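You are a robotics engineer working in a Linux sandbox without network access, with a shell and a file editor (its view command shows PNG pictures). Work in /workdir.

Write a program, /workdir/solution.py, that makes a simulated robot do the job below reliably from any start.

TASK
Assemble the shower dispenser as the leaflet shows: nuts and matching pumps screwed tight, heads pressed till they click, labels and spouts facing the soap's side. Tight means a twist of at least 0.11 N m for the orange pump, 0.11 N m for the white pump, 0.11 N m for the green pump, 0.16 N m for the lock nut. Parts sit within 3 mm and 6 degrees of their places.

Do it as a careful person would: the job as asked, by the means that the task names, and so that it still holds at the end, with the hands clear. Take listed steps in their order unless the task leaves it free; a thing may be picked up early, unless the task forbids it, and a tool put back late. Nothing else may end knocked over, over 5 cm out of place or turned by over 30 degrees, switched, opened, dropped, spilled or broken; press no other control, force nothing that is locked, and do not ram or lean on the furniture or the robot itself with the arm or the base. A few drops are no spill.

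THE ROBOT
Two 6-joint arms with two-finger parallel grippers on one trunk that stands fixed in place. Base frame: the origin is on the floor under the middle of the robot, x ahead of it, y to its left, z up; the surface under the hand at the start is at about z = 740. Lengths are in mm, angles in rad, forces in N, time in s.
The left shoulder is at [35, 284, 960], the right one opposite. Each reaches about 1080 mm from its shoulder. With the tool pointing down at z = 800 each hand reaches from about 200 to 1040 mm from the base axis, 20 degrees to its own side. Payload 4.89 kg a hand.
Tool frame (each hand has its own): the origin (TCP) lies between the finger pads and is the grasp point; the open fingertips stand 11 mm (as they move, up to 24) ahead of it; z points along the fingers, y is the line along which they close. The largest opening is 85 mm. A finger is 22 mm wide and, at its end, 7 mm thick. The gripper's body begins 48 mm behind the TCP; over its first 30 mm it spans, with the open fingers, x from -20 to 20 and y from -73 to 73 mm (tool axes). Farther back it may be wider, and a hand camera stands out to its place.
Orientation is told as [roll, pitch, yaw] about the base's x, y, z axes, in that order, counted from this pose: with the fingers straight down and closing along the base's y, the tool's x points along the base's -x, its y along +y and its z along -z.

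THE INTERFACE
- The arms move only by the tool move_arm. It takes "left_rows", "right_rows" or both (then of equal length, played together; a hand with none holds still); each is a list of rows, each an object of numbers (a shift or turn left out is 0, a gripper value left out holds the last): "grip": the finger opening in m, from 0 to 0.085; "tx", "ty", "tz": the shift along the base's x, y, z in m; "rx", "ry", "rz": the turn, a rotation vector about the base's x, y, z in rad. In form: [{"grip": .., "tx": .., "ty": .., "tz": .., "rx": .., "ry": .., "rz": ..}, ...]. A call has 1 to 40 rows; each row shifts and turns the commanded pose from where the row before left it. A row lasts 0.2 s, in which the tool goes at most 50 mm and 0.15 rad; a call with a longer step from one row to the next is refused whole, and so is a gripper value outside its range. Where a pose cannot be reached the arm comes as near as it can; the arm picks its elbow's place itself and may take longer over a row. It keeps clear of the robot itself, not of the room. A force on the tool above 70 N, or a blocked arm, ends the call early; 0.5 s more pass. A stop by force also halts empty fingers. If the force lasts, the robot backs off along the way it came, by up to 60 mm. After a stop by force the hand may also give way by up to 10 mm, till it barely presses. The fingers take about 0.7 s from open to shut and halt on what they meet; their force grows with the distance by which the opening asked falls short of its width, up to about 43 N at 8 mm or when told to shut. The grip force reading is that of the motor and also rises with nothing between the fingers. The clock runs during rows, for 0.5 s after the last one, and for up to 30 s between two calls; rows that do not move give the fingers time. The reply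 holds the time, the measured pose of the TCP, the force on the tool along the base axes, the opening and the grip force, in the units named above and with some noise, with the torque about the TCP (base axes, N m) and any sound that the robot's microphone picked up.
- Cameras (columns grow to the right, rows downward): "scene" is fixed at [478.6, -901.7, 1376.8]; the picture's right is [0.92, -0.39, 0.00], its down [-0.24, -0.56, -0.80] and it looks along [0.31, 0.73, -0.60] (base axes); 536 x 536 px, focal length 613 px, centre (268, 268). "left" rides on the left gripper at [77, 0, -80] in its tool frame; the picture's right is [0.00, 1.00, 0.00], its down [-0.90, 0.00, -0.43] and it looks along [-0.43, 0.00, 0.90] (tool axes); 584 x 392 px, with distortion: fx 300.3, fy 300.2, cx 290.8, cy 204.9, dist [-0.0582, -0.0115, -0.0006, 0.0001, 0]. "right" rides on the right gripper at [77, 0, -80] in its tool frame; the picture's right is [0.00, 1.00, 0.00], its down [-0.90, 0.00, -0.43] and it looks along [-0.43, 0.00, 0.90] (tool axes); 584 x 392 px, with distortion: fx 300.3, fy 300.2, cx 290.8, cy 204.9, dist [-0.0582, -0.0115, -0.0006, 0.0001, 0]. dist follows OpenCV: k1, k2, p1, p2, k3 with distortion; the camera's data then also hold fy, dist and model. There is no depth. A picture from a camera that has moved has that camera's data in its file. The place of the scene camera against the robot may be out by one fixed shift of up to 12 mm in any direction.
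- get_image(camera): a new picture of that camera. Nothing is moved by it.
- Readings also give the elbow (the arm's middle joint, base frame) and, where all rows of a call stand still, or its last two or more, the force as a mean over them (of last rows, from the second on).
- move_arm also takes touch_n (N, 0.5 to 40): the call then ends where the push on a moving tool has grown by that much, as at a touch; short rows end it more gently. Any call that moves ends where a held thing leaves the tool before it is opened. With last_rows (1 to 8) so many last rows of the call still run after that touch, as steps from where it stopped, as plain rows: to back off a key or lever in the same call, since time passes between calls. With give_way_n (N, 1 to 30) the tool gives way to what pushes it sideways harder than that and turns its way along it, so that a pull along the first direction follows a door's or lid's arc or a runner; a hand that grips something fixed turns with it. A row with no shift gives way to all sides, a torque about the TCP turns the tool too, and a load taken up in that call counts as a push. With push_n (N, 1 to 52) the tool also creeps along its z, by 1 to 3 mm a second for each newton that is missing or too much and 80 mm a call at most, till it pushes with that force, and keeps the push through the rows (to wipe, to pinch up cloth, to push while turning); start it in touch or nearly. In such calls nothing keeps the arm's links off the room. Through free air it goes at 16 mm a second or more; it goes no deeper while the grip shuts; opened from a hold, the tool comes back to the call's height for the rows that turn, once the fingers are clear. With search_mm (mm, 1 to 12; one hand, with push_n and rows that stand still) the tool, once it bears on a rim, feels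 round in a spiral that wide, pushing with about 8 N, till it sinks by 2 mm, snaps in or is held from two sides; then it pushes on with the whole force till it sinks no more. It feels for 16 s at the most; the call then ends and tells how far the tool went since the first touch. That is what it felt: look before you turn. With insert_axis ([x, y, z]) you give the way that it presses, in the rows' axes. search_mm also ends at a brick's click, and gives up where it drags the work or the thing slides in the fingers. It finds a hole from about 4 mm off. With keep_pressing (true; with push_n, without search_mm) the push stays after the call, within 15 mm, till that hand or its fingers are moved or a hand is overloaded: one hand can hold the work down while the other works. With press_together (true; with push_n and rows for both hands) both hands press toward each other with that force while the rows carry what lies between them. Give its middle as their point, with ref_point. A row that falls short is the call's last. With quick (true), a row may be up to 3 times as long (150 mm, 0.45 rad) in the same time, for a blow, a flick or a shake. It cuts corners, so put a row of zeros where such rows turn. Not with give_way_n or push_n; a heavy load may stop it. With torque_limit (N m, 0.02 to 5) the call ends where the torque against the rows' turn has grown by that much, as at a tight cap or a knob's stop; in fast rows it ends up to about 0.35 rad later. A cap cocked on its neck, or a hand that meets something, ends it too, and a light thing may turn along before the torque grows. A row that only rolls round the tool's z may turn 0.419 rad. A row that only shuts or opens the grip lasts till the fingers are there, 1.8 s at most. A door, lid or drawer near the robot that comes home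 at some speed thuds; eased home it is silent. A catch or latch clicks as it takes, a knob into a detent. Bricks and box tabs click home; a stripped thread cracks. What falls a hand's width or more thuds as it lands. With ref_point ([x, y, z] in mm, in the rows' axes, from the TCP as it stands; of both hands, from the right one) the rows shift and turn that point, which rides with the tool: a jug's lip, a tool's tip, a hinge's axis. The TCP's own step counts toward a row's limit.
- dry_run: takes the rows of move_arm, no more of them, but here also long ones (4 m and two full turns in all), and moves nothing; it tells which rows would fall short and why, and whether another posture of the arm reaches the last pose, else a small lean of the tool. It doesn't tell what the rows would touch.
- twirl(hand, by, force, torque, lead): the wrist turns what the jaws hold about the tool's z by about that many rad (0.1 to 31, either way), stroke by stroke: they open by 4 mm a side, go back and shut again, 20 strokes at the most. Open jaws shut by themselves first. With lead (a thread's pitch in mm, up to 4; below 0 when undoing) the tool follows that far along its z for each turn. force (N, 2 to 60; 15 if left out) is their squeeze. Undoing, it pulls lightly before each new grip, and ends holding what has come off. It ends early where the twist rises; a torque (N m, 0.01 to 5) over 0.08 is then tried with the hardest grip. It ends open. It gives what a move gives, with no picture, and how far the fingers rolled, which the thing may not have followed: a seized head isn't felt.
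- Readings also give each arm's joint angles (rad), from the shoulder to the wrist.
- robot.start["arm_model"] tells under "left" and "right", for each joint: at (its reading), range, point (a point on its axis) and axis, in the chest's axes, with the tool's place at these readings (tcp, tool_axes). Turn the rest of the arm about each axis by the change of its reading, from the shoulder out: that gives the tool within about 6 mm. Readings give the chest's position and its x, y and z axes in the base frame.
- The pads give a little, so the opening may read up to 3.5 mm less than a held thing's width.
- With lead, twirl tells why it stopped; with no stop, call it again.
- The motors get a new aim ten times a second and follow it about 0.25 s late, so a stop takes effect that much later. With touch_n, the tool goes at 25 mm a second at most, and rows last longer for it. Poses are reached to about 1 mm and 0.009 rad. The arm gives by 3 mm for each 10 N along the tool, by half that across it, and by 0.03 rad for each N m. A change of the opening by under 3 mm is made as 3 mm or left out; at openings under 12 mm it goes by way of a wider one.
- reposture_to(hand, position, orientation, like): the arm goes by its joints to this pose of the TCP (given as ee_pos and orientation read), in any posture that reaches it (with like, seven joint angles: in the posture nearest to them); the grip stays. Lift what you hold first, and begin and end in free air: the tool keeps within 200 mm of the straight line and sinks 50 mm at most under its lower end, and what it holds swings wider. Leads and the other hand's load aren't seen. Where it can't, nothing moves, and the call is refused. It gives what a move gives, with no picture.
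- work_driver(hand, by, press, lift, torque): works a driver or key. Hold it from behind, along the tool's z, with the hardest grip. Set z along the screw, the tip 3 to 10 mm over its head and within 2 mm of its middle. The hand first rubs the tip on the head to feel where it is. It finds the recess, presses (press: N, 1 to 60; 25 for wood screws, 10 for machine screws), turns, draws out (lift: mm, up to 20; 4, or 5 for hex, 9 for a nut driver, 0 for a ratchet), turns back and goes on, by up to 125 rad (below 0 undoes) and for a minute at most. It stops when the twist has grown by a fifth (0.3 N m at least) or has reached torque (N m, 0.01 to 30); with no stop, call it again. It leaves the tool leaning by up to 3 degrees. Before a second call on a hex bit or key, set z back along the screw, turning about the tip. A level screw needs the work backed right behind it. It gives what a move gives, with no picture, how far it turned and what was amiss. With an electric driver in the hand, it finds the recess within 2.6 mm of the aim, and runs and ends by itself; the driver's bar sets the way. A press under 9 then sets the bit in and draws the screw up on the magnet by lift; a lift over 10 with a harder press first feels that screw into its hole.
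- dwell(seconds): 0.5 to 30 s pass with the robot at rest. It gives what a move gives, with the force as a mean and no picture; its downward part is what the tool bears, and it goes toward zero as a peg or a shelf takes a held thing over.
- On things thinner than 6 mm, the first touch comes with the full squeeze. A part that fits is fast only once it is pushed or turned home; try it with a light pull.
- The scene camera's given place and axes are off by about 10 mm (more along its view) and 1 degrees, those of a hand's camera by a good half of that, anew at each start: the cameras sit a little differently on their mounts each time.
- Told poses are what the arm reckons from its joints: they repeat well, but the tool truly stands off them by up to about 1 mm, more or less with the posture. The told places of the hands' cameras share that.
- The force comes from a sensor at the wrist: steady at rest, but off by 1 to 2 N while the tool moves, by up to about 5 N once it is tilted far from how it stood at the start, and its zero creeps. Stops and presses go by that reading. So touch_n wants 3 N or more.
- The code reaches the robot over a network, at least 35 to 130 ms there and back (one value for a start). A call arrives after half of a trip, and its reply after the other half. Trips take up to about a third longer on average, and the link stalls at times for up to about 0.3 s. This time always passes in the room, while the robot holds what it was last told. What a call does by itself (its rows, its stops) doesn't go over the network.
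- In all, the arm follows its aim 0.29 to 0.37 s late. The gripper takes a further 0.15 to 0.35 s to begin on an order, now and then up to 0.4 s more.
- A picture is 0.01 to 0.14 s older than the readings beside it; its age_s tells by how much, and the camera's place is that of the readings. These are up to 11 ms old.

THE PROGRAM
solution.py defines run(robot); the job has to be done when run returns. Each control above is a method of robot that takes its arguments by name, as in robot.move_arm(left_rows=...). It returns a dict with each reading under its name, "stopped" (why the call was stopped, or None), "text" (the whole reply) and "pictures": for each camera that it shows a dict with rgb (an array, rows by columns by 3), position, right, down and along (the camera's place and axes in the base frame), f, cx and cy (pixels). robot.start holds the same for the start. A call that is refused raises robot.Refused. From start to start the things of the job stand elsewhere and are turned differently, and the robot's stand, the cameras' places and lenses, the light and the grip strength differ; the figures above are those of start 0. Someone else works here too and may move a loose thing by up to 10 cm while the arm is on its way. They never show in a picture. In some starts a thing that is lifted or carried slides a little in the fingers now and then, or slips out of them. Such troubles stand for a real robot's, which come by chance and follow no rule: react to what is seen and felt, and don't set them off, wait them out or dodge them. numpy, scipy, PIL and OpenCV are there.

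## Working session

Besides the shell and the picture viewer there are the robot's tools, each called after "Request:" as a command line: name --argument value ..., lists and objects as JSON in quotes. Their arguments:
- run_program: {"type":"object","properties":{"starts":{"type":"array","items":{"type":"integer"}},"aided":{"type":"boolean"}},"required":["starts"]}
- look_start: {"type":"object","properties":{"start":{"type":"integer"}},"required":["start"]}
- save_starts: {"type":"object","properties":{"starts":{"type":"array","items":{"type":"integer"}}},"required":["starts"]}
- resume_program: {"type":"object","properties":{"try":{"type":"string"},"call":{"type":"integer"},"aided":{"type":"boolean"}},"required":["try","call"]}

Start 0 reads:
time_s: 0.0
left_ee_pos: [593.9, 184.5, 1089.4]
left_orientation: [0.0, 0.0, 0.0]
left_wrist_force: [0.0, 0.0, 0.0]
left_moment: [0.0, 0.0, 0.0]
left_gripper_width: 85.1
left_gripper_force: 0.1
left_joint angles: [0.183, 0.187, 0.0, 1.503, 1.688, 1.571, 0.183]
left_elbow: [135.8, 398.8, 1378.0]
right_ee_pos: [596.4, -316.8, 997.7]
right_orientation: [0.0, 0.0, 0.0]
right_wrist_force: [0.0, 0.0, 0.0]
right_moment: [0.0, 0.0, 0.0]
right_gripper_width: 85.1
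right_gripper_force: 0.1
right_joint angles: [-0.058, 0.15, 0.0, 1.787, 1.937, 1.571, -0.058]
right_elbow: [124.1, -416.9, 1379.8]
chest position: [-0.1, 0.1, 959.8]
chest axes: [[1.0, 0.0, 0.0], [0.0, 1.0, 0.0], [0.0, 0.0, 1.0]]
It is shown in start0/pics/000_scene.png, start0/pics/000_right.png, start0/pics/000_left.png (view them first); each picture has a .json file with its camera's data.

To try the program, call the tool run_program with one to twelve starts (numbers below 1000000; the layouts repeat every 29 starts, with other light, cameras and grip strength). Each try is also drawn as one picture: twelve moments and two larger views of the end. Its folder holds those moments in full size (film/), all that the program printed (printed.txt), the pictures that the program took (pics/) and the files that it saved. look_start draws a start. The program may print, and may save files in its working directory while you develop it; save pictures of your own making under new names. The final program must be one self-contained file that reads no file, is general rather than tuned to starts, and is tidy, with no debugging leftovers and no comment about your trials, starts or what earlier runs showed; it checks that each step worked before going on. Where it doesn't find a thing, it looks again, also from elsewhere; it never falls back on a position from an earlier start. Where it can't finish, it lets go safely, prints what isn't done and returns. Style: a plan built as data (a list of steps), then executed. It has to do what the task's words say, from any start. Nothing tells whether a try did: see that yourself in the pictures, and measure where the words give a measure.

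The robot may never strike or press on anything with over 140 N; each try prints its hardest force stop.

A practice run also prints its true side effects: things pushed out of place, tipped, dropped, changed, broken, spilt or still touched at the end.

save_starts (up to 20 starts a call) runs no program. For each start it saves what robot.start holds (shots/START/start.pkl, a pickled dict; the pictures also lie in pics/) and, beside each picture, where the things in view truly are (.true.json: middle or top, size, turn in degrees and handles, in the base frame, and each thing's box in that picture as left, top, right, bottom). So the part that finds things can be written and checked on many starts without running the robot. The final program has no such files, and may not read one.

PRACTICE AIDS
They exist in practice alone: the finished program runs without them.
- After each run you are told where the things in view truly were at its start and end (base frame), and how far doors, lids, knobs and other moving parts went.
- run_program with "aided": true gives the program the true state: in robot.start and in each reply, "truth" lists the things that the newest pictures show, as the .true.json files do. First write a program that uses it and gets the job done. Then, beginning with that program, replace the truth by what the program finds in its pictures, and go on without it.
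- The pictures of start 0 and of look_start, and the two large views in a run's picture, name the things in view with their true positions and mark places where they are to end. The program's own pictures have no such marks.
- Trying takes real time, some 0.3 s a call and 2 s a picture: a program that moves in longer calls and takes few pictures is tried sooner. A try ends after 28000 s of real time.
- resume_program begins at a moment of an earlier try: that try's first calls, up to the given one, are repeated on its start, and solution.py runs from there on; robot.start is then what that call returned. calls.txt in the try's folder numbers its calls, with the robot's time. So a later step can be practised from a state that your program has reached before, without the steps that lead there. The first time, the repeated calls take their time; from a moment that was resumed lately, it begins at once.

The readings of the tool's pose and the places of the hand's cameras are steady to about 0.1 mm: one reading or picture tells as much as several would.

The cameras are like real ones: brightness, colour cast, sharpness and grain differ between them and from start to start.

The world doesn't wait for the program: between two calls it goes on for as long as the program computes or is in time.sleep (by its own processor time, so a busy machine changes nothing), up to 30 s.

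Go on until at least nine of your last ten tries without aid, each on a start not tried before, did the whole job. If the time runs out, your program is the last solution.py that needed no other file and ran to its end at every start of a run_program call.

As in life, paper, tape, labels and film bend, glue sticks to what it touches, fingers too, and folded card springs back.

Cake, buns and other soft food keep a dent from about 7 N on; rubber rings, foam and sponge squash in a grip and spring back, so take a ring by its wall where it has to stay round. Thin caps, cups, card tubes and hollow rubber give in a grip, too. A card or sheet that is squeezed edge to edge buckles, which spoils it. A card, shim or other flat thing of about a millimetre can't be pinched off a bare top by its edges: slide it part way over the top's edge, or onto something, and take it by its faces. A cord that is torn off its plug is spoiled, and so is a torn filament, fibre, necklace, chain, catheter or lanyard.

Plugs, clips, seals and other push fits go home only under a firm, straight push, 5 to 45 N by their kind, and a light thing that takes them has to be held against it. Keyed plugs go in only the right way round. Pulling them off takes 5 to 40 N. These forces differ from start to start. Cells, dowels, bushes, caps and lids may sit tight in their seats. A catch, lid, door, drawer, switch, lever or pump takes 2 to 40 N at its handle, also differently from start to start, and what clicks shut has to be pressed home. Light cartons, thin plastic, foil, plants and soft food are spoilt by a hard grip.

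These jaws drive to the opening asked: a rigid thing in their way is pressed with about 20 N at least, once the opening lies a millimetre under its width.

```bash
cd /workdir; ls -laR . | head -50; cat start0/pics/*.json; nproc; free -g; python3 -c "import cv2, scipy, numpy; print(cv2.__version__, scipy.__version__, numpy.__version__)"
```

```text
.:
total 16
drwxr-xr-x  4 agent agent 4096 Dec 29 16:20 .
drwxr-xr-x 22 root  root  4096 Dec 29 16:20 ..
drwxr-xr-x  2 agent agent 4096 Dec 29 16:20 pics
drwxr-xr-x  3 agent agent 4096 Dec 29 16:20 start0

./pics:
total 8
drwxr-xr-x 2 agent agent 4096 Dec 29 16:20 .
drwxr-xr-x 4 agent agent 4096 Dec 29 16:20 ..

./start0:
total 12
drwxr-xr-x 3 agent agent 4096 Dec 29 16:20 .
drwxr-xr-x 4 agent agent 4096 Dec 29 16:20 ..
drwxr-xr-x 2 agent agent 4096 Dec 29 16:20 pics

./start0/pics:
total 1056
drwxr-xr-x 2 agent agent   4096 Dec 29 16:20 .
drwxr-xr-x 3 agent agent   4096 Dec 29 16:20 ..
-rw-r--r-- 1 agent agent    274 Jan  1  1970 000_left.json
-rw-r--r-- 1 agent agent 314436 Jan  1  1970 000_left.png
-rw-r--r-- 1 agent agent    276 Jan  1  1970 000_right.json
-rw-r--r-- 1 agent agent 288356 Jan  1  1970 000_right.png
-rw-r--r-- 1 agent agent    195 Jan  1  1970 000_scene.json
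-rw-r--r-- 1 agent agent 453581 Jan  1  1970 000_scene.png
{"position": [517.0, 184.7, 1169.6], "right": [0.0011, 1.0, -0.0001], "down": [0.9023, -0.001, 0.4311], "along": [0.4311, -0.0006, -0.9023], "f": 300.3, "cx": 290.8, "cy": 204.9, "fy": 300.2, "dist": [-0.0582, -0.0115, -0.0006, 0.0001, 0], "model": "radial", "age_s": 0.112}{"position": [519.3, -316.8, 1078.3], "right": [0.0015, 1.0, -0.0002], "down": [0.9022, -0.0012, 0.4314], "along": [0.4314, -0.0009, -0.9022], "f": 300.3, "cx": 290.8, "cy": 204.9, "fy": 300.2, "dist": [-0.0582, -0.0115, -0.0006, 0.0001, 0], "model": "radial", "age_s": 0.112}{"position": [478.6, -901.7, 1376.8], "right": [0.9204, -0.391, 0.0], "down": [-0.236, -0.5554, -0.7974], "along": [0.3118, 0.7339, -0.6035], "f": 613.4, "cx": 268.0, "cy": 268.0, "age_s": 0.107}2
               total        used        free      shared  buff/cache   available
Mem:               3           0           3           0           0           3
Swap:              0           0           0
4.12.0 1.16.1 2.3.5
```

View /workdir/start0/pics/000_scene.png

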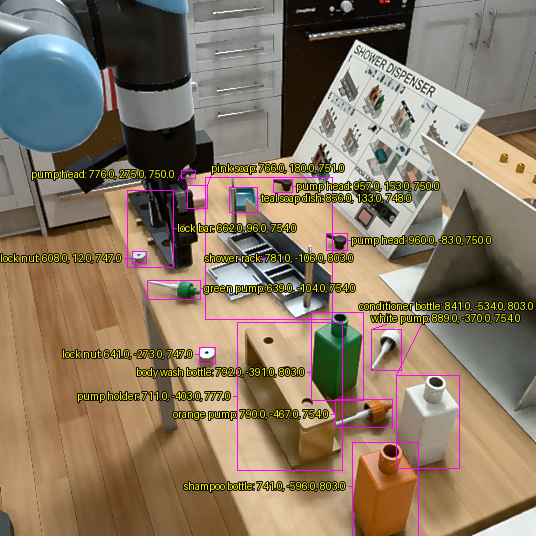

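View /workdir/start0/pics/000_right.png

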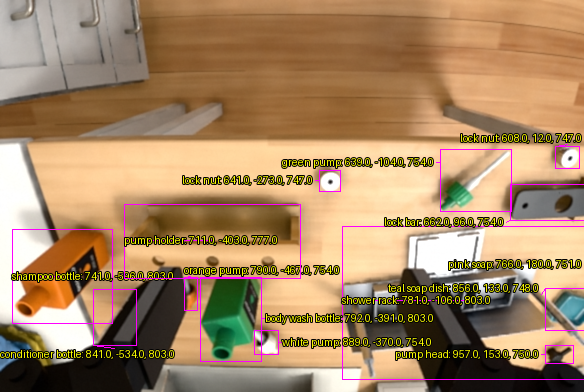

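View /workdir/start0/pics/000_left.png

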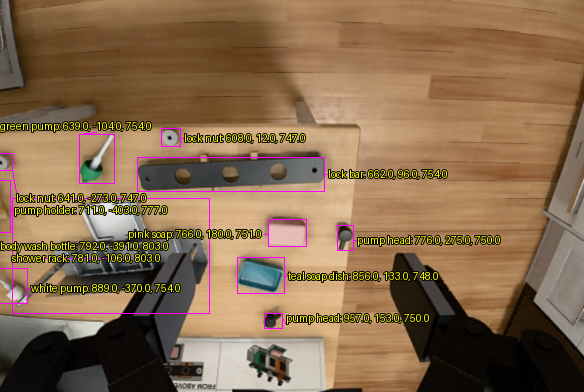

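Request:
save_starts --starts '[0,1,2,3,4,5,6,7,8,9,10,11,12,13,14]'

```text
shots/0: start.pkl, pics/000_scene.true.json, pics/000_right.true.json, pics/000_left.true.json
shots/1: start.pkl, pics/000_scene.true.json, pics/000_right.true.json, pics/000_left.true.json
shots/2: start.pkl, pics/000_scene.true.json, pics/000_right.true.json, pics/000_left.true.json
shots/3: start.pkl, pics/000_scene.true.json, pics/000_right.true.json, pics/000_left.true.json
shots/4: start.pkl, pics/000_scene.true.json, pics/000_right.true.json, pics/000_left.true.json
shots/5: start.pkl, pics/000_scene.true.json, pics/000_right.true.json, pics/000_left.true.json
shots/6: start.pkl, pics/000_scene.true.json, pics/000_right.true.json, pics/000_left.true.json
shots/7: start.pkl, pics/000_scene.true.json, pics/000_right.true.json, pics/000_left.true.json
shots/8: start.pkl, pics/000_scene.true.json, pics/000_right.true.json, pics/000_left.true.json
shots/9: start.pkl, pics/000_scene.true.json, pics/000_right.true.json, pics/000_left.true.json
shots/10: start.pkl, pics/000_scene.true.json, pics/000_right.true.json, pics/000_left.true.json
shots/11: start.pkl, pics/000_scene.true.json, pics/000_right.true.json, pics/000_left.true.json
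shots/12: start.pkl, pics/000_scene.true.json, pics/000_right.true.json, pics/000_left.true.json
shots/13: start.pkl, pics/000_scene.true.json, pics/000_right.true.json, pics/000_left.true.json
shots/14: start.pkl, pics/000_scene.true.json, pics/000_right.true.json, pics/000_left.true.json
```

Request:
look_start --start 1

```text
time_s: 0.0
left_ee_pos: [609.7, 201.3, 1064.5]
left_orientation: [0.0, 0.0, 0.0]
left_wrist_force: [0.0, 0.0, 0.0]
left_moment: [0.0, 0.0, 0.0]
left_gripper_width: 85.2
left_gripper_force: 0.0
left_joint angles: [0.15, 0.215, 0.0, 1.532, 1.747, 1.571, 0.15]
left_elbow: [147.9, 399.8, 1375.1]
right_ee_pos: [489.4, -372.5, 999.7]
right_orientation: [0.0, 0.0, 0.0]
right_wrist_force: [0.0, 0.0, 0.0]
right_moment: [0.0, 0.0, 0.0]
right_gripper_width: 85.2
right_gripper_force: 0.0
right_joint angles: [-0.204, -0.131, 0.0, 2.066, 1.936, 1.571, -0.206]
right_elbow: [7.1, -402.0, 1381.0]
chest position: [0.1, 0.1, 960.2]
chest axes: [[1.0, 0.0, 0.0], [0.0, 1.0, 0.0], [0.0, 0.0, 1.0]]
pictures: runs/002_start1/pics/000_scene.png, runs/002_start1/pics/000_right.png, runs/002_start1/pics/000_left.png
```

```bash
cd /workdir; ls -R . | head -60; cat shots/0/pics/000_scene.true.json; echo; python3 -c "
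import pickle
d=pickle.load(open('shots/0/start.pkl','rb'))
for k,v in d.items():
    if k=='pictures':
        for c,p in v.items(): print(c,{a:(b if a!='rgb' else b.shape) for a,b in p.items()})
    else: print(k,':',v)
"
```

```text
.:
pics
runs
shots
start0

./pics:

./runs:
002_start1

./runs/002_start1:
pics

./runs/002_start1/pics:
000_left.json
000_left.png
000_right.json
000_right.png
000_scene.json
000_scene.png

./shots:
0
1
10
11
12
13
14
2
3
4
5
6
7
8
9

./shots/0:
pics
start.pkl

./shots/0/pics:
000_left.json
000_left.png
000_left.true.json
000_right.json
000_right.png
000_right.true.json
000_scene.json
000_scene.png
000_scene.true.json

./shots/1:
pics
start.pkl

./shots/1/pics:
000_left.json
{"time_s": 0.0, "things": [{"name": "shower rack", "centre": [781.0, -106.0, 803.0], "size": [280.0, 136.0, 126.0], "yaw": -82.0, "tilt": 0, "foot_top_z": [740.0, 866.0], "box": [205, 177, 332, 319]}, {"name": "shampoo bottle", "centre": [741.0, -596.0, 803.0], "size": [48.0, 48.0, 126.0], "yaw": 176.0, "tilt": 0, "foot_top_z": [740.0, 866.0], "box": [352, 442, 418, 536]}, {"name": "conditioner bottle", "centre": [841.0, -534.0, 803.0], "size": [48.0, 48.0, 126.0], "yaw": 175.0, "tilt": 0, "foot_top_z": [740.0, 866.0], "box": [396, 375, 459, 468]}, {"name": "body wash bottle", "centre": [792.0, -391.0, 803.0], "size": [48.0, 48.0, 126.0], "yaw": -164.0, "tilt": 0, "foot_top_z": [740.0, 866.0], "box": [311, 312, 363, 400]}, {"name": "lock bar", "centre": [662.0, 96.0, 754.0], "size": [280.0, 40.0, 5.0], "yaw": -87.0, "tilt": 0, "foot_top_z": [752.0, 757.0], "box": [127, 190, 173, 267]}, {"name": "teal soap dish", "centre": [856.0, 133.0, 748.0], "size": [75.0, 54.0, 16.0], "yaw": -107.0, "tilt": 0, "foot_top_z": [740.0, 756.0], "box": [229, 187, 257, 212]}, {"name": "pink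 soap", "centre": [766.0, 180.0, 751.0], "size": [62.0, 40.0, 22.0], "yaw": -94.0, "tilt": 0, "foot_top_z": [740.0, 762.0], "box": [187, 185, 207, 208]}, {"name": "orange pump", "centre": [790.0, -467.0, 754.0], "size": [29.0, 29.0, 97.0], "yaw": 179.0, "tilt": 90, "foot_top_z": [740.0, 769.0], "box": [335, 399, 392, 427]}, {"name": "pump head", "centre": [776.0, 275.0, 750.0], "size": [24.0, 42.0, 21.0], "yaw": 79.0, "tilt": 0, "foot_top_z": [740.0, 761.0], "box": [181, 170, 195, 178]}, {"name": "white pump", "centre": [889.0, -370.0, 754.0], "size": [29.0, 29.0, 97.0], "yaw": -144.0, "tilt": 90, "foot_top_z": [740.0, 769.0], "box": [371, 329, 401, 370]}, {"name": "pump head", "centre": [957.0, 153.0, 750.0], "size": [24.0, 42.0, 21.0], "yaw": -133.0, "tilt": 0, "foot_top_z": [740.0, 761.0], "box": [273, 179, 292, 192]}, {"name": "green pump", "centre": [639.0, -104.0, 754.0], "size": [29.0, 29.0, 97.0], "yaw": 138.0, "tilt": 90, "foot_top_z": [740.0, 769.0], "box": [147, 280, 200, 299]}, {"name": "pump head", "centre": [960.0, -83.0, 750.0], "size": [24.0, 42.0, 21.0], "yaw": -150.0, "tilt": 0, "foot_top_z": [740.0, 761.0], "box": [326, 233, 347, 250]}, {"name": "lock nut", "centre": [641.0, -273.0, 747.0], "size": [24.0, 24.0, 14.0], "yaw": 53.0, "tilt": 0, "foot_top_z": [740.0, 754.0], "box": [199, 347, 215, 363]}, {"name": "lock nut", "centre": [608.0, 12.0, 747.0], "size": [24.0, 24.0, 14.0], "yaw": 89.0, "tilt": 0, "foot_top_z": [740.0, 754.0], "box": [132, 251, 146, 263]}, {"name": "pump holder", "centre": [711.0, -403.0, 777.0], "size": [190.0, 70.0, 74.0], "yaw": -90.0, "tilt": 0, "foot_top_z": [740.0, 814.0], "box": [237, 322, 342, 470]}]}
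stopped : None
text : time_s: 0.0
left_ee_pos: [593.9, 184.5, 1089.4]
left_orientation: [0.0, 0.0, 0.0]
left_wrist_force: [0.0, 0.0, 0.0]
left_moment: [0.0, 0.0, 0.0]
left_gripper_width: 85.1
left_gripper_force: 0.1
left_joint angles: [0.183, 0.187, 0.0, 1.503, 1.688, 1.571, 0.183]
left_elbow: [135.8, 398.8, 1378.0]
right_ee_pos: [596.4, -316.8, 997.7]
right_orientation: [0.0, 0.0, 0.0]
right_wrist_force: [0.0, 0.0, 0.0]
right_moment: [0.0, 0.0, 0.0]
right_gripper_width: 85.1
right_gripper_force: 0.1
right_joint angles: [-0.058, 0.15, 0.0, 1.787, 1.937, 1.571, -0.058]
right_elbow: [124.1, -416.9, 1379.8]
chest position: [-0.1, 0.1, 959.8]
chest axes: [[1.0, 0.0, 0.0], [0.0, 1.0, 0.0], [0.0, 0.0, 1.0]]
time_s : 0.0
left_ee_pos : [593.9, 184.5, 1089.4]
left_orientation : [0.0, 0.0, 0.0]
left_wrist_force : [0.0, 0.0, 0.0]
left_moment : [0.0, 0.0, 0.0]
left_gripper_width : 85.1
left_gripper_force : 0.1
left_joint angles : [0.183, 0.187, 0.0, 1.503, 1.688, 1.571, 0.183]
left_elbow : [135.8, 398.8, 1378.0]
right_ee_pos : [596.4, -316.8, 997.7]
right_orientation : [0.0, 0.0, 0.0]
right_wrist_force : [0.0, 0.0, 0.0]
right_moment : [0.0, 0.0, 0.0]
right_gripper_width : 85.1
right_gripper_force : 0.1
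right_joint angles : [-0.058, 0.15, 0.0, 1.787, 1.937, 1.571, -0.058]
right_elbow : [124.1, -416.9, 1379.8]
chest position : [-0.1, 0.1, 959.8]
chest axes : [[1.0, 0.0, 0.0], [0.0, 1.0, 0.0], [0.0, 0.0, 1.0]]
scene {'position': array([ 478.6, -901.7, 1376.8]), 'right': array([ 0.9204, -0.391 ,  0.    ]), 'down': array([-0.236 , -0.5554, -0.7974]), 'along': array([ 0.3118,  0.7339, -0.6035]), 'f': 613.4, 'cx': 268.0, 'cy': 268.0, 'age_s': 0.107, 'rgb': (536, 536, 3)}
right {'position': array([ 519.3, -316.8, 1078.3]), 'right': array([ 1.5e-03,  1.0e+00, -2.0e-04]), 'down': array([ 0.9022, -0.0012,  0.4314]), 'along': array([ 4.314e-01, -9.000e-04, -9.022e-01]), 'f': 300.3, 'cx': 290.8, 'cy': 204.9, 'fy': 300.2, 'dist': array([-0.0582, -0.0115, -0.0006,  0.0001,  0.    ]), 'model': 'radial', 'age_s': 0.112, 'rgb': (392, 584, 3)}
left {'position': array([ 517. ,  184.7, 1169.6]), 'right': array([ 1.1e-03,  1.0e+00, -1.0e-04]), 'down': array([ 0.9023, -0.001 ,  0.4311]), 'along': array([ 4.311e-01, -6.000e-04, -9.023e-01]), 'f': 300.3, 'cx': 290.8, 'cy': 204.9, 'fy': 300.2, 'dist': array([-0.0582, -0.0115, -0.0006,  0.0001,  0.    ]), 'model': 'radial', 'age_s': 0.112, 'rgb': (392, 584, 3)}
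arm_model : {'left': {'at': [0.18396, 0.18623, 0.0, 1.50255, 1.68843, 1.5708, 0.18413], 'range': [[-2.96706, 2.96706], [-1.65806, 1.95477], [0.0, 0.0], [0.03491, 2.86234], [-1.15192, 4.76475], [-2.96706, 2.96706], [-3.05433, 3.05433]], 'point': [[60.0, 420.0, 0.0], [34.8, 284.3, 0.0], [34.8, 284.3, 0.0], [136.1, 398.7, 417.7], [518.8, 327.5, 371.5], [495.6, 202.7, 371.5], [593.8, 184.4, 271.5]], 'axis': [[0.0, 0.0, -1.0], [0.1829, 0.9831, 0.0], [0.0, 0.0, 0.0], [0.1829, 0.9831, 0.0], [-0.1829, -0.9831, 0.0], [0.9831, -0.1829, -0.0003], [0.0003, -0.0001, 1.0]], 'slides': [False, False, False, False, False, False, False], 'tcp': [593.8, 184.4, 129.4], 'tool_axes': [[-1.0, -0.0001, 0.0003], [-0.0001, 1.0, 0.0001], [-0.0003, 0.0001, -1.0]]}, 'right': {'at': [-0.0576, 0.1501, 0.0, 1.78722, 1.93749, 1.57062, -0.05777], 'range': [[-2.96706, 2.96706], [-1.65806, 1.95477], [0.0, 0.0], [0.03491, 2.86234], [-1.15192, 4.76475], [-2.96706, 2.96706], [-3.05433, 3.05433]], 'point': [[60.0, -420.0, 0.0], [67.9, -282.2, 0.0], [67.9, -282.2, 0.0], [123.9, -416.7, 420.2], [489.2, -437.7, 279.7], [496.5, -310.9, 279.7], [596.4, -316.7, 179.8]], 'axis': [[0.0, 0.0, 1.0], [0.0575, 0.9983, 0.0], [0.0, 0.0, 0.0], [0.0575, 0.9983, 0.0], [-0.0575, -0.9983, 0.0], [-0.9983, 0.0575, -0.0002], [0.0002, 0.0001, -1.0]], 'slides': [False, False, False, False, False, False, False], 'tcp': [596.4, -316.7, 37.7], 'tool_axes': [[-1.0, -0.0001, -0.0002], [-0.0001, 1.0, 0.0001], [0.0002, 0.0001, -1.0]]}}
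```

Request:
save_starts --starts '[15,16,17,18,19,20,21,22,23,24,25,26,27,28]'

```text
shots/15: start.pkl, pics/000_scene.true.json, pics/000_right.true.json, pics/000_left.true.json
shots/16: start.pkl, pics/000_scene.true.json, pics/000_right.true.json, pics/000_left.true.json
shots/17: start.pkl, pics/000_scene.true.json, pics/000_right.true.json, pics/000_left.true.json
shots/18: start.pkl, pics/000_scene.true.json, pics/000_right.true.json, pics/000_left.true.json
shots/19: start.pkl, pics/000_scene.true.json, pics/000_right.true.json, pics/000_left.true.json
shots/20: start.pkl, pics/000_scene.true.json, pics/000_right.true.json, pics/000_left.true.json
shots/21: start.pkl, pics/000_scene.true.json, pics/000_right.true.json, pics/000_left.true.json
shots/22: start.pkl, pics/000_scene.true.json, pics/000_right.true.json, pics/000_left.true.json
shots/23: start.pkl, pics/000_scene.true.json, pics/000_right.true.json, pics/000_left.true.json
shots/24: start.pkl, pics/000_scene.true.json, pics/000_right.true.json, pics/000_left.true.json
shots/25: start.pkl, pics/000_scene.true.json, pics/000_right.true.json, pics/000_left.true.json
shots/26: start.pkl, pics/000_scene.true.json, pics/000_right.true.json, pics/000_left.true.json
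shots/27: start.pkl, pics/000_scene.true.json, pics/000_right.true.json, pics/000_left.true.json
shots/28: start.pkl, pics/000_scene.true.json, pics/000_right.true.json, pics/000_left.true.json
```

View /workdir/runs/002_start1/pics/000_scene.png

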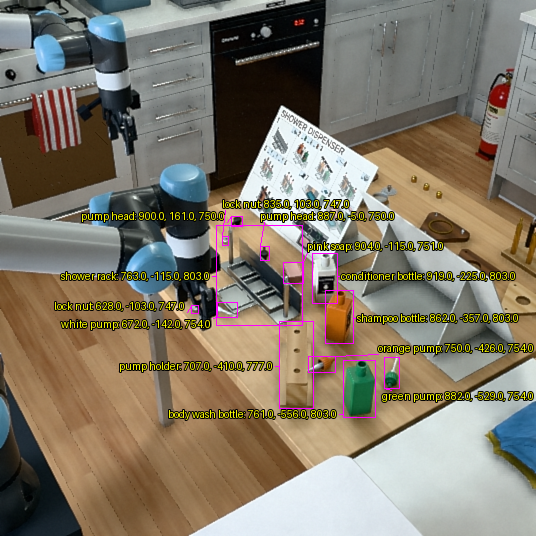

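```bash
cd /workdir; cat > tab.py <<'E'
import json,glob,pickle,collections
import numpy as np
allv=collections.defaultdict(list)
for s in range(29):
    seen={}
    for c in ['scene','left','right']:
        for t in json.load(open(f'shots/{s}/pics/000_{c}.true.json'))['things']:
            seen[(t['name'],tuple(t['centre']))]=t
    d=pickle.load(open(f'shots/{s}/start.pkl','rb'))
    print('==',s,d['left_ee_pos'],d['right_ee_pos'],d['pictures']['scene']['position'], d['pictures']['scene']['rgb'].shape,d['pictures']['left']['rgb'].shape,d['pictures']['left']['f'])
    print('  '+'; '.join(f"{t['name']} {int(t['centre'][0])},{int(t['centre'][1])},{int(t['centre'][2])} y{int(t['yaw'])}" for k,t in sorted(seen.items())))
    for k,t in seen.items(): allv[t['name']].append(t['centre']+[t['yaw'],t['tilt']]+t['size'])
for n,v in allv.items():
    v=np.array(v); print(n,len(v),v.min(0),v.max(0))
E
python3 tab.py
```

```text
== 0 [593.9, 184.5, 1089.4] [596.4, -316.8, 997.7] [ 478.6 -901.7 1376.8] (536, 536, 3) (392, 584, 3) 300.3
  body wash bottle 792,-391,803 y-164; conditioner bottle 841,-534,803 y175; green pump 639,-104,754 y138; lock bar 662,96,754 y-87; lock nut 608,12,747 y89; lock nut 641,-273,747 y53; orange pump 790,-467,754 y179; pink soap 766,180,751 y-94; pump head 776,275,750 y79; pump head 957,153,750 y-133; pump head 960,-83,750 y-150; pump holder 711,-403,777 y-90; shampoo bottle 741,-596,803 y176; shower rack 781,-106,803 y-82; teal soap dish 856,133,748 y-107; white pump 889,-370,754 y-144
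== 1 [609.7, 201.3, 1064.5] [489.4, -372.5, 999.7] [   18.9 -1330.7  1901.3] (536, 536, 3) (392, 584, 3) 300.3
  body wash bottle 761,-556,803 y69; conditioner bottle 919,-225,803 y-27; green pump 882,-529,754 y38; lock bar 645,75,754 y-93; lock nut 628,-103,747 y31; lock nut 835,103,747 y-55; orange pump 750,-426,754 y178; pink soap 904,-115,751 y70; pump head 724,139,750 y21; pump head 887,-5,750 y147; pump head 900,161,750 y-63; pump holder 707,-410,777 y-125; shampoo bottle 862,-357,803 y35; shower rack 763,-115,803 y-90; teal soap dish 805,235,748 y-142; white pump 672,-142,754 y23
== 2 [677.4, 203.9, 1012.9] [563.4, -262.4, 1065.0] [ 119.  -972.3 1571.5] (536, 536, 3) (392, 584, 3) 300.3
  bar rest 642,121,746 y-92; body wash bottle 880,-396,803 y-101; conditioner bottle 709,-489,803 y142; lock bar 642,121,754 y-92; lock nut 662,-203,747 y-168; lock nut 886,-164,747 y2; orange pump 815,-341,754 y-44; pink soap 905,-26,751 y-133; pump head 719,213,750 y6; pump head 828,148,750 y127; pump head 900,51,750 y-6; pump holder 695,-345,777 y-90; shampoo bottle 903,-489,803 y83; shower rack 763,-65,803 y-90; teal soap dish 846,221,748 y-173; white pump 932,-223,754 y55
== 3 [669.5, 292.7, 999.9] [678.2, -219.7, 992.7] [ 429.3  112.6 1788.8] (536, 536, 3) (392, 584, 3) 300.3
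  body wash bottle 693,-418,803 y-68; conditioner bottle 906,-320,803 y-43; green pump 932,-192,754 y-136; lock bar 656,273,754 y-90; lock nut 639,-6,747 y85; lock nut 652,49,747 y121; orange pump 616,-334,755 y72; pink soap 909,59,751 y-16; pump head 744,233,750 y-80; pump head 849,333,750 y-46; pump head 943,248,750 y-160; pump holder 681,-270,777 y-99; shampoo bottle 793,-248,803 y16; shower rack 763,35,803 y-90; teal soap dish 845,243,748 y167; white pump 663,-93,754 y-174
== 4 [612.2, 87.0, 1051.3] [620.0, -404.3, 1033.9] [ 396.1  584.  1348.3] (536, 536, 3) (392, 584, 3) 300.3
  body wash bottle 910,-244,803 y6; conditioner bottle 861,-501,803 y-77; green pump 753,-371,754 y64; lock bar 651,131,754 y-84; lock nut 876,-83,747 y-10; lock nut 925,-303,747 y-130; orange pump 805,-363,754 y115; pink soap 646,-82,751 y-167; pump head 879,-17,750 y165; pump head 899,41,750 y71; pump head 899,168,750 y-93; pump holder 694,-394,777 y-80; shampoo bottle 928,-386,803 y-61; shower rack 763,-115,803 y-90; teal soap dish 795,151,748 y82; white pump 906,-314,754 y-135
== 5 [569.2, 215.7, 1042.1] [605.8, -254.4, 1060.9] [ 619.9  673.1 1477.3] (536, 536, 3) (392, 584, 3) 300.3
  body wash bottle 637,20,803 y15; conditioner bottle 903,-453,803 y19; green pump 655,-79,754 y129; lock bar 670,207,754 y-90; lock nut 635,-437,747 y174; lock nut 867,-167,747 y82; orange pump 902,-284,754 y-93; pink soap 926,3,751 y-148; pump head 818,293,750 y89; pump head 902,181,750 y69; pump head 906,80,750 y43; pump holder 698,-283,777 y-85; shampoo bottle 734,-425,803 y79; shower rack 763,-15,803 y-90; teal soap dish 903,262,748 y131; white pump 773,-358,754 y133
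== 6 [520.4, 208.6, 1079.0] [634.2, -336.3, 998.5] [ 410.5  647.7 1945.7] (536, 536, 3) (392, 584, 3) 300.3
  body wash bottle 869,-250,803 y-99; conditioner bottle 894,-89,803 y-59; green pump 624,-153,754 y-68; lock bar 666,249,754 y-91; lock nut 649,-413,747 y108; lock nut 657,56,747 y-23; orange pump 877,-351,754 y-150; pink soap 907,11,751 y-82; pump head 747,329,750 y-23; pump head 890,104,750 y-171; pump head 909,281,750 y-28; pump holder 695,-245,777 y-90; shampoo bottle 785,-167,803 y-51; shower rack 770,47,803 y-93; teal soap dish 864,366,748 y66; white pump 732,-364,754 y-12
== 7 [539.2, 153.3, 1040.3] [534.9, -282.4, 989.7] [ 504.9 -843.3 1459.5] (536, 536, 3) (392, 584, 3) 300.3
  body wash bottle 879,-368,803 y67; conditioner bottle 834,-552,803 y-52; green pump 975,-545,754 y-85; lock bar 753,113,754 y-90; lock nut 710,-297,747 y87; lock nut 759,-134,747 y171; orange pump 713,-461,754 y-127; pink soap 1003,-79,751 y-141; pump head 750,-72,750 y68; pump head 889,220,750 y9; pump head 985,22,750 y4; pump holder 786,-377,777 y-92; shampoo bottle 1024,-242,803 y-26; shower rack 871,-113,803 y-91; teal soap dish 889,141,748 y22; white pump 751,-201,754 y180
== 8 [631.6, 166.8, 1081.8] [667.1, -397.2, 1023.2] [ 210.4 -211.8 2159.9] (536, 536, 3) (392, 584, 3) 300.3
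  body wash bottle 896,-423,803 y35; conditioner bottle 767,-559,803 y124; green pump 852,-528,754 y71; lock bar 643,112,754 y-92; lock nut 819,-310,747 y-87; lock nut 899,-271,747 y168; orange pump 700,-558,754 y136; pink soap 895,102,751 y-90; pump head 719,240,750 y-162; pump head 901,-85,750 y150; pump head 943,247,750 y16; pump holder 659,-419,777 y-83; shampoo bottle 775,-449,803 y-30; shower rack 774,-103,803 y-91; teal soap dish 798,167,748 y-75; white pump 595,-510,754 y-179
== 9 [687.7, 341.7, 1061.2] [569.8, -264.7, 1034.0] [ 405.7 -806.8 1905.3] (536, 536, 3) (392, 584, 3) 300.3
  body wash bottle 933,-115,803 y30; conditioner bottle 754,-477,803 y-142; green pump 722,-265,754 y-31; lock bar 662,229,754 y-92; lock nut 637,-66,747 y63; lock nut 812,-215,747 y137; orange pump 882,-410,754 y54; pink soap 912,181,751 y-90; pump head 647,16,750 y-145; pump head 850,354,750 y-171; pump head 941,64,750 y-16; pump holder 675,-273,777 y-73; shampoo bottle 882,-308,803 y163; shower rack 776,-3,803 y-90; teal soap dish 799,236,748 y161; white pump 737,-216,754 y132
== 10 [514.5, 224.3, 1013.8] [530.2, -182.7, 1061.5] [ 480.3  672.2 1446. ] (536, 536, 3) (392, 584, 3) 300.3
  bar rest 650,219,746 y-87; body wash bottle 824,-227,803 y158; conditioner bottle 903,-298,803 y-7; green pump 770,-457,754 y-75; lock bar 650,219,754 y-87; lock nut 647,-72,747 y-102; lock nut 944,-102,747 y119; orange pump 589,-165,754 y147; pink soap 815,198,751 y-78; pump head 809,306,750 y-42; pump head 892,-28,750 y-111; pump head 927,32,750 y-50; shampoo bottle 902,-198,803 y88; shower rack 763,-15,803 y-90; teal soap dish 911,244,748 y-62; white pump 641,6,754 y7
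== 11 [591.3, 130.7, 1048.9] [521.5, -296.8, 1017.1] [ 403.  -768.4 1945.5] (536, 536, 3) (392, 584, 3) 300.3
  bar rest 659,151,746 y-88; body wash bottle 854,-489,803 y-113; conditioner bottle 732,-507,803 y-22; green pump 648,-384,754 y-155; lock bar 659,151,754 y-88; lock nut 652,-505,747 y150; lock nut 733,154,747 y175; orange pump 633,-306,755 y-155; pink soap 836,159,751 y9; pump head 745,253,750 y-53; pump head 915,-43,750 y-31; pump head 921,96,750 y73; shampoo bottle 908,-178,803 y135; shower rack 767,-64,803 y-91; teal soap dish 888,254,748 y31; white pump 900,-323,754 y175
== 12 [542.6, 140.0, 1096.0] [497.0, -373.4, 1078.1] [ 606.8  567.1 1477.9] (536, 536, 3) (392, 584, 3) 300.3
  body wash bottle 826,-423,803 y68; conditioner bottle 690,-548,803 y36; green pump 659,-95,754 y-53; lock bar 652,120,754 y-92; lock nut 880,-274,747 y-156; lock nut 918,-456,747 y123; orange pump 874,-150,754 y52; pink soap 785,134,751 y-123; pump head 850,155,750 y174; pump head 898,54,750 y29; pump head 901,141,750 y91; pump holder 695,-395,777 y-90; shampoo bottle 794,-335,803 y-49; shower rack 770,-102,803 y-92; teal soap dish 884,233,748 y-3; white pump 889,-505,754 y-7
== 13 [525.9, 194.2, 1064.9] [614.1, -246.6, 1006.8] [ 369.4  603.9 1943.7] (536, 536, 3) (392, 584, 3) 300.3
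  body wash bottle 629,-169,803 y-20; conditioner bottle 839,-523,803 y-74; green pump 768,-426,754 y-69; lock bar 670,157,754 y-90; lock nut 627,-31,747 y161; lock nut 920,-235,747 y65; orange pump 617,-336,754 y-129; pink soap 835,248,751 y50; pump head 740,129,750 y-157; pump head 852,111,750 y-174; pump head 897,89,750 y-9; pump holder 692,-323,777 y-83; shampoo bottle 785,-294,803 y-97; shower rack 764,-69,803 y-90; teal soap dish 928,-29,748 y-48; white pump 857,-327,754 y-175
== 14 [643.4, 64.1, 995.3] [537.7, -376.1, 1058.5] [ 450.2 -900.8 1513.1] (536, 536, 3) (392, 584, 3) 300.3
  bar rest 654,74,746 y-90; body wash bottle 857,-390,803 y79; conditioner bottle 731,-634,803 y74; green pump 622,-197,754 y112; lock bar 654,74,754 y-90; lock nut 779,-361,747 y-53; lock nut 848,-566,747 y-121; orange pump 776,-454,754 y-115; pink soap 804,66,751 y-105; pump head 751,180,750 y50; pump head 904,-84,750 y105; pump head 927,-20,750 y34; shampoo bottle 896,-481,803 y-151; shower rack 763,-165,803 y-90; teal soap dish 914,86,748 y15; white pump 628,-567,762 y-68
== 15 [546.0, 126.8, 1039.6] [656.8, -410.0, 1027.9] [ 574.3 -887.9 1344. ] (536, 536, 3) (392, 584, 3) 300.3
  body wash bottle 829,-387,803 y89; conditioner bottle 930,-524,803 y26; green pump 721,-419,754 y-99; lock bar 664,57,754 y-89; lock nut 624,-114,747 y95; lock nut 650,-160,747 y53; orange pump 890,-294,754 y0; pink soap 919,-210,751 y-10; pump head 827,174,750 y75; pump head 905,-100,750 y104; pump head 913,9,750 y142; pump holder 682,-493,777 y-76; shampoo bottle 641,-232,803 y15; shower rack 763,-165,803 y-90; teal soap dish 791,49,748 y-80; white pump 889,-398,754 y108
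== 16 [585.8, 176.9, 1040.7] [696.2, -359.7, 1063.0] [ 659.1  600.7 1454. ] (536, 536, 3) (392, 584, 3) 300.3
  body wash bottle 889,-336,803 y-148; conditioner bottle 836,-498,803 y172; green pump 625,-278,754 y-23; lock bar 659,173,754 y-93; lock nut 676,-499,747 y153; lock nut 948,-206,747 y74; orange pump 669,-465,754 y32; pink soap 938,118,751 y-95; pump head 766,290,750 y-40; pump head 887,291,750 y-177; pump head 949,254,750 y150; pump holder 731,-389,777 y-77; shampoo bottle 930,7,803 y-37; shower rack 777,-68,803 y-87; teal soap dish 798,202,748 y88; white pump 796,-430,754 y147
== 17 [536.2, 162.5, 1035.2] [650.8, -301.4, 1020.0] [ 564.9  749.4 1358.3] (536, 536, 3) (392, 584, 3) 300.3
  body wash bottle 909,-180,803 y-109; conditioner bottle 790,-178,803 y-39; green pump 883,-303,754 y133; lock bar 660,282,754 y-89; lock nut 610,-173,747 y-139; lock nut 642,2,747 y16; orange pump 630,-55,754 y32; pink soap 920,80,751 y89; pump head 649,79,750 y70; pump head 787,240,750 y56; pump head 926,198,750 y-170; pump holder 695,-245,777 y-90; shampoo bottle 908,-94,803 y-163; shower rack 785,49,803 y91; teal soap dish 825,335,748 y27; white pump 819,-367,754 y100
== 18 [609.9, 172.4, 1053.4] [711.7, -367.3, 991.5] [ 560.9 -130.4 1797.3] (536, 536, 3) (392, 584, 3) 300.3
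  body wash bottle 902,-410,803 y112; conditioner bottle 678,-526,803 y-13; green pump 643,-118,754 y-5; lock bar 649,163,754 y-92; lock nut 630,-336,747 y82; lock nut 789,-386,747 y58; orange pump 803,-327,754 y-114; pink soap 782,221,751 y127; pump head 637,-40,750 y80; pump head 732,128,750 y-84; pump head 899,-108,750 y-156; pump holder 722,-350,777 y-100; shampoo bottle 783,-499,803 y-93; shower rack 763,-65,803 y-90; teal soap dish 910,195,748 y169; white pump 819,-279,752 y27
== 19 [545.0, 132.3, 1003.2] [637.7, -357.4, 1013.7] [  226.7 -1246.7  1540.7] (536, 536, 3) (392, 584, 3) 300.3
  body wash bottle 928,-275,803 y-61; conditioner bottle 746,-638,803 y85; green pump 857,-412,754 y-64; lock bar 670,57,754 y-90; lock nut 779,-501,747 y0; lock nut 842,-519,747 y-165; orange pump 617,-522,754 y71; pink soap 748,59,751 y82; pump head 615,-47,750 y-10; pump head 632,-222,750 y68; pump head 877,36,750 y50; pump holder 699,-424,777 y-91; shampoo bottle 913,-165,803 y10; shower rack 769,-145,803 y-91; teal soap dish 796,146,748 y1; white pump 661,-280,754 y51
== 20 [528.8, 186.3, 1005.9] [662.3, -342.9, 1008.3] [ 545.8  523.  1467.9] (536, 536, 3) (392, 584, 3) 300.3
  body wash bottle 913,-305,803 y-104; conditioner bottle 929,-177,803 y-137; green pump 642,-178,754 y-56; lock bar 647,123,754 y-88; lock nut 777,-388,747 y-148; lock nut 839,-390,747 y164; orange pump 629,-411,754 y72; pink soap 900,211,751 y13; pump head 732,148,750 y175; pump head 925,144,750 y139; pump head 931,-53,750 y-145; pump holder 686,-386,777 y-93; shampoo bottle 746,-545,803 y95; shower rack 772,-94,803 y-88; teal soap dish 913,66,748 y-14; white pump 733,-329,754 y178
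== 21 [638.0, 256.8, 1086.6] [586.4, -334.0, 1061.7] [ 568.   740.5 1438.7] (536, 536, 3) (392, 584, 3) 300.3
  body wash bottle 893,-243,803 y-99; conditioner bottle 871,-374,803 y80; green pump 636,-172,754 y53; lock bar 650,270,754 y-86; lock nut 618,-118,747 y129; lock nut 778,-207,747 y-128; orange pump 906,-89,754 y-135; pink soap 913,72,751 y-155; pump head 802,235,750 y14; pump head 879,203,750 y164; pump head 948,-7,750 y101; pump holder 695,-229,777 y-92; shampoo bottle 641,-421,803 y-77; shower rack 763,35,803 y-90; teal soap dish 827,358,748 y26; white pump 647,-290,762 y120
== 22 [618.3, 295.1, 1021.5] [627.0, -295.7, 1030.7] [ 387.9   53.8 1764.5] (536, 536, 3) (392, 584, 3) 300.3
  body wash bottle 912,84,803 y168; conditioner bottle 815,-273,803 y167; green pump 771,-409,754 y-11; lock bar 646,213,754 y-86; lock nut 888,170,747 y-139; lock nut 913,-29,747 y-177; orange pump 615,-233,754 y147; pink soap 829,259,751 y-8; pump head 670,388,750 y-109; pump head 740,245,750 y116; pump head 909,345,750 y175; pump holder 678,-224,777 y-109; shampoo bottle 875,-165,803 y-41; shower rack 763,35,803 y-90; teal soap dish 833,348,748 y-93; white pump 703,-380,754 y-6
== 23 [669.4, 283.2, 1006.3] [646.4, -357.0, 1083.5] [ 255.3  219.4 1600.6] (536, 536, 3) (392, 584, 3) 300.3
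  bar rest 665,118,746 y-89; body wash bottle 938,-324,803 y7; conditioner bottle 793,-425,803 y-140; green pump 912,-445,754 y-146; lock bar 665,118,754 y-89; lock nut 650,-180,747 y28; lock nut 870,-71,747 y-24; orange pump 882,-250,754 y-9; pink soap 747,254,751 y-3; pump head 813,166,750 y96; pump head 826,110,750 y-89; pump head 851,255,750 y116; shampoo bottle 767,-597,803 y-102; shower rack 763,-115,803 y-90; teal soap dish 895,163,748 y83; white pump 821,-332,755 y-6
== 24 [525.7, 194.5, 1066.1] [525.9, -193.7, 1094.9] [ 513.3  727.2 1372.5] (536, 536, 3) (392, 584, 3) 300.3
  bar rest 664,257,746 y-90; body wash bottle 793,-423,803 y-156; conditioner bottle 858,-343,803 y-160; green pump 609,-230,754 y-98; lock bar 664,257,754 y-90; lock nut 735,-197,747 y-148; lock nut 897,-2,747 y133; orange pump 932,-152,754 y-66; pink soap 853,273,751 y-156; pump head 657,-67,750 y177; pump head 773,340,750 y81; pump head 936,87,750 y118; shampoo bottle 803,-162,803 y152; shower rack 763,35,803 y-90; teal soap dish 899,369,748 y-179; white pump 920,-225,754 y-17
== 25 [548.7, 114.6, 1052.2] [702.6, -383.0, 1050.1] [ 582.1  394.2 1632.4] (536, 536, 3) (392, 584, 3) 300.3
  body wash bottle 881,-426,803 y-93; conditioner bottle 846,-305,803 y25; green pump 931,-357,754 y109; lock bar 655,132,754 y-89; lock nut 653,-151,747 y-10; lock nut 952,34,747 y82; orange pump 876,-517,754 y-47; pink soap 937,-156,751 y-95; pump head 797,252,750 y-133; pump head 811,174,750 y-159; pump head 934,117,750 y-44; pump holder 684,-386,777 y-98; shampoo bottle 696,-553,803 y14; shower rack 776,-96,803 y-86; teal soap dish 895,225,748 y-62; white pump 763,-380,754 y166
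== 26 [637.7, 293.4, 1030.4] [543.0, -253.1, 1040.4] [ 471.1 -713.2 1479.9] (536, 536, 3) (392, 584, 3) 300.3
  bar rest 670,207,746 y-90; body wash bottle 842,-222,803 y64; conditioner bottle 876,-397,803 y31; green pump 954,-278,755 y128; lock bar 670,207,754 y-90; lock nut 658,-133,747 y-77; lock nut 907,-199,747 y-22; orange pump 813,-374,754 y-173; pink soap 836,190,751 y-84; pump head 742,247,750 y-63; pump head 906,145,750 y-123; pump head 934,69,750 y-100; shampoo bottle 913,-79,803 y-33; shower rack 778,-6,803 y-95; teal soap dish 869,324,748 y65; white pump 639,13,754 y-95
== 27 [530.9, 180.3, 1071.5] [583.7, -176.7, 1063.2] [ 508.9  549.  1547.4] (536, 536, 3) (392, 584, 3) 300.3
  body wash bottle 905,4,803 y-58; conditioner bottle 736,-454,803 y161; green pump 651,-317,754 y17; lock bar 650,230,754 y-91; lock nut 622,-114,747 y-101; lock nut 921,-107,747 y-62; orange pump 892,-180,754 y155; pink soap 911,256,751 y-9; pump head 641,18,750 y-38; pump head 721,296,750 y-35; pump head 876,164,750 y113; pump holder 708,-294,777 y-101; shampoo bottle 848,-382,803 y-22; shower rack 763,-15,803 y-90; teal soap dish 810,329,748 y48; white pump 774,-333,754 y-75
== 28 [587.2, 257.5, 991.1] [546.8, -320.8, 1047.6] [ 375.9 -871.  1397.5] (536, 536, 3) (392, 584, 3) 300.3
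  bar rest 670,157,746 y-90; body wash bottle 650,-115,803 y-176; conditioner bottle 900,-105,803 y-170; green pump 843,-535,754 y-142; lock bar 670,157,754 y-90; lock nut 647,-34,747 y-102; lock nut 901,-287,747 y173; orange pump 820,-471,754 y-116; pink soap 917,10,751 y143; pump head 611,247,750 y3; pump head 847,295,750 y-23; pump head 926,192,750 y-137; shampoo bottle 792,-338,803 y-112; shower rack 763,-65,803 y-90; teal soap dish 821,183,748 y119; white pump 878,-393,754 y-29
shower rack 29 [ 763. -165.  803.  -95.    0.  280.  136.  126.] [871.  49. 803.  91.   0. 280. 136. 126.]
shampoo bottle 29 [ 641. -597.  803. -163.    0.   48.   48.  126.] [1024.    7.  803.  176.    0.   48.   48.  126.]
conditioner bottle 29 [ 678. -638.  803. -170.    0.   48.   48.  126.] [930. -89. 803. 175.   0.  48.  48. 126.]
body wash bottle 29 [ 629. -556.  803. -176.    0.   48.   48.  126.] [938.  84. 803. 168.   0.  48.  48. 126.]
lock bar 29 [642.  57. 754. -93.   0. 280.  40.   5.] [753. 282. 754. -84.   0. 280.  40.   5.]
teal soap dish 29 [ 791.  -29.  748. -179.    0.   75.   54.   16.] [928. 369. 748. 169.   0.  75.  54.  16.]
pink soap 29 [ 646. -210.  751. -167.    0.   62.   40.   22.] [1003.  273.  751.  143.    0.   62.   40.   22.]
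orange pump 29 [ 589. -558.  754. -173.   90.   29.   29.   97.] [932. -55. 755. 179.  93.  29.  29.  97.]
pump head 87 [ 611. -222.  750. -177.    0.   24.   42.   21.] [985. 388. 750. 177.   0.  24.  42.  21.]
white pump 29 [ 595. -567.  752. -179.   81.   29.   29.   97.] [932.  13. 762. 180.  90.  29.  29.  97.]
green pump 28 [ 609. -545.  754. -155.   75.   29.   29.   97.] [975. -79. 755. 138.  90.  29.  29.  97.]
lock nut 58 [ 608. -566.  747. -177.    0.   24.   24.   14.] [952. 170. 747. 175.   0.  24.  24.  14.]
pump holder 22 [ 659. -493.  777. -125.    0.  190.   70.   74.] [ 786. -224.  777.  -73.    0.  190.   70.   74.]
bar rest 8 [642.  74. 746. -92.   0.  85.  60.  12.] [670. 257. 746. -87.   0.  85.  60.  12.]
```

```bash
cd /workdir; python3 -c "
import pickle,numpy as np,cv2
ims=[]
for s in range(12):
    d=pickle.load(open(f'shots/{s}/start.pkl','rb'))
    ims.append(cv2.resize(d['pictures']['scene']['rgb'][:,:,::-1],(500,500)))
cv2.imwrite('pics/m.png',np.vstack([np.hstack(ims[i*4:i*4+4]) for i in range(3)]))
"
```

```text
(no output)
```

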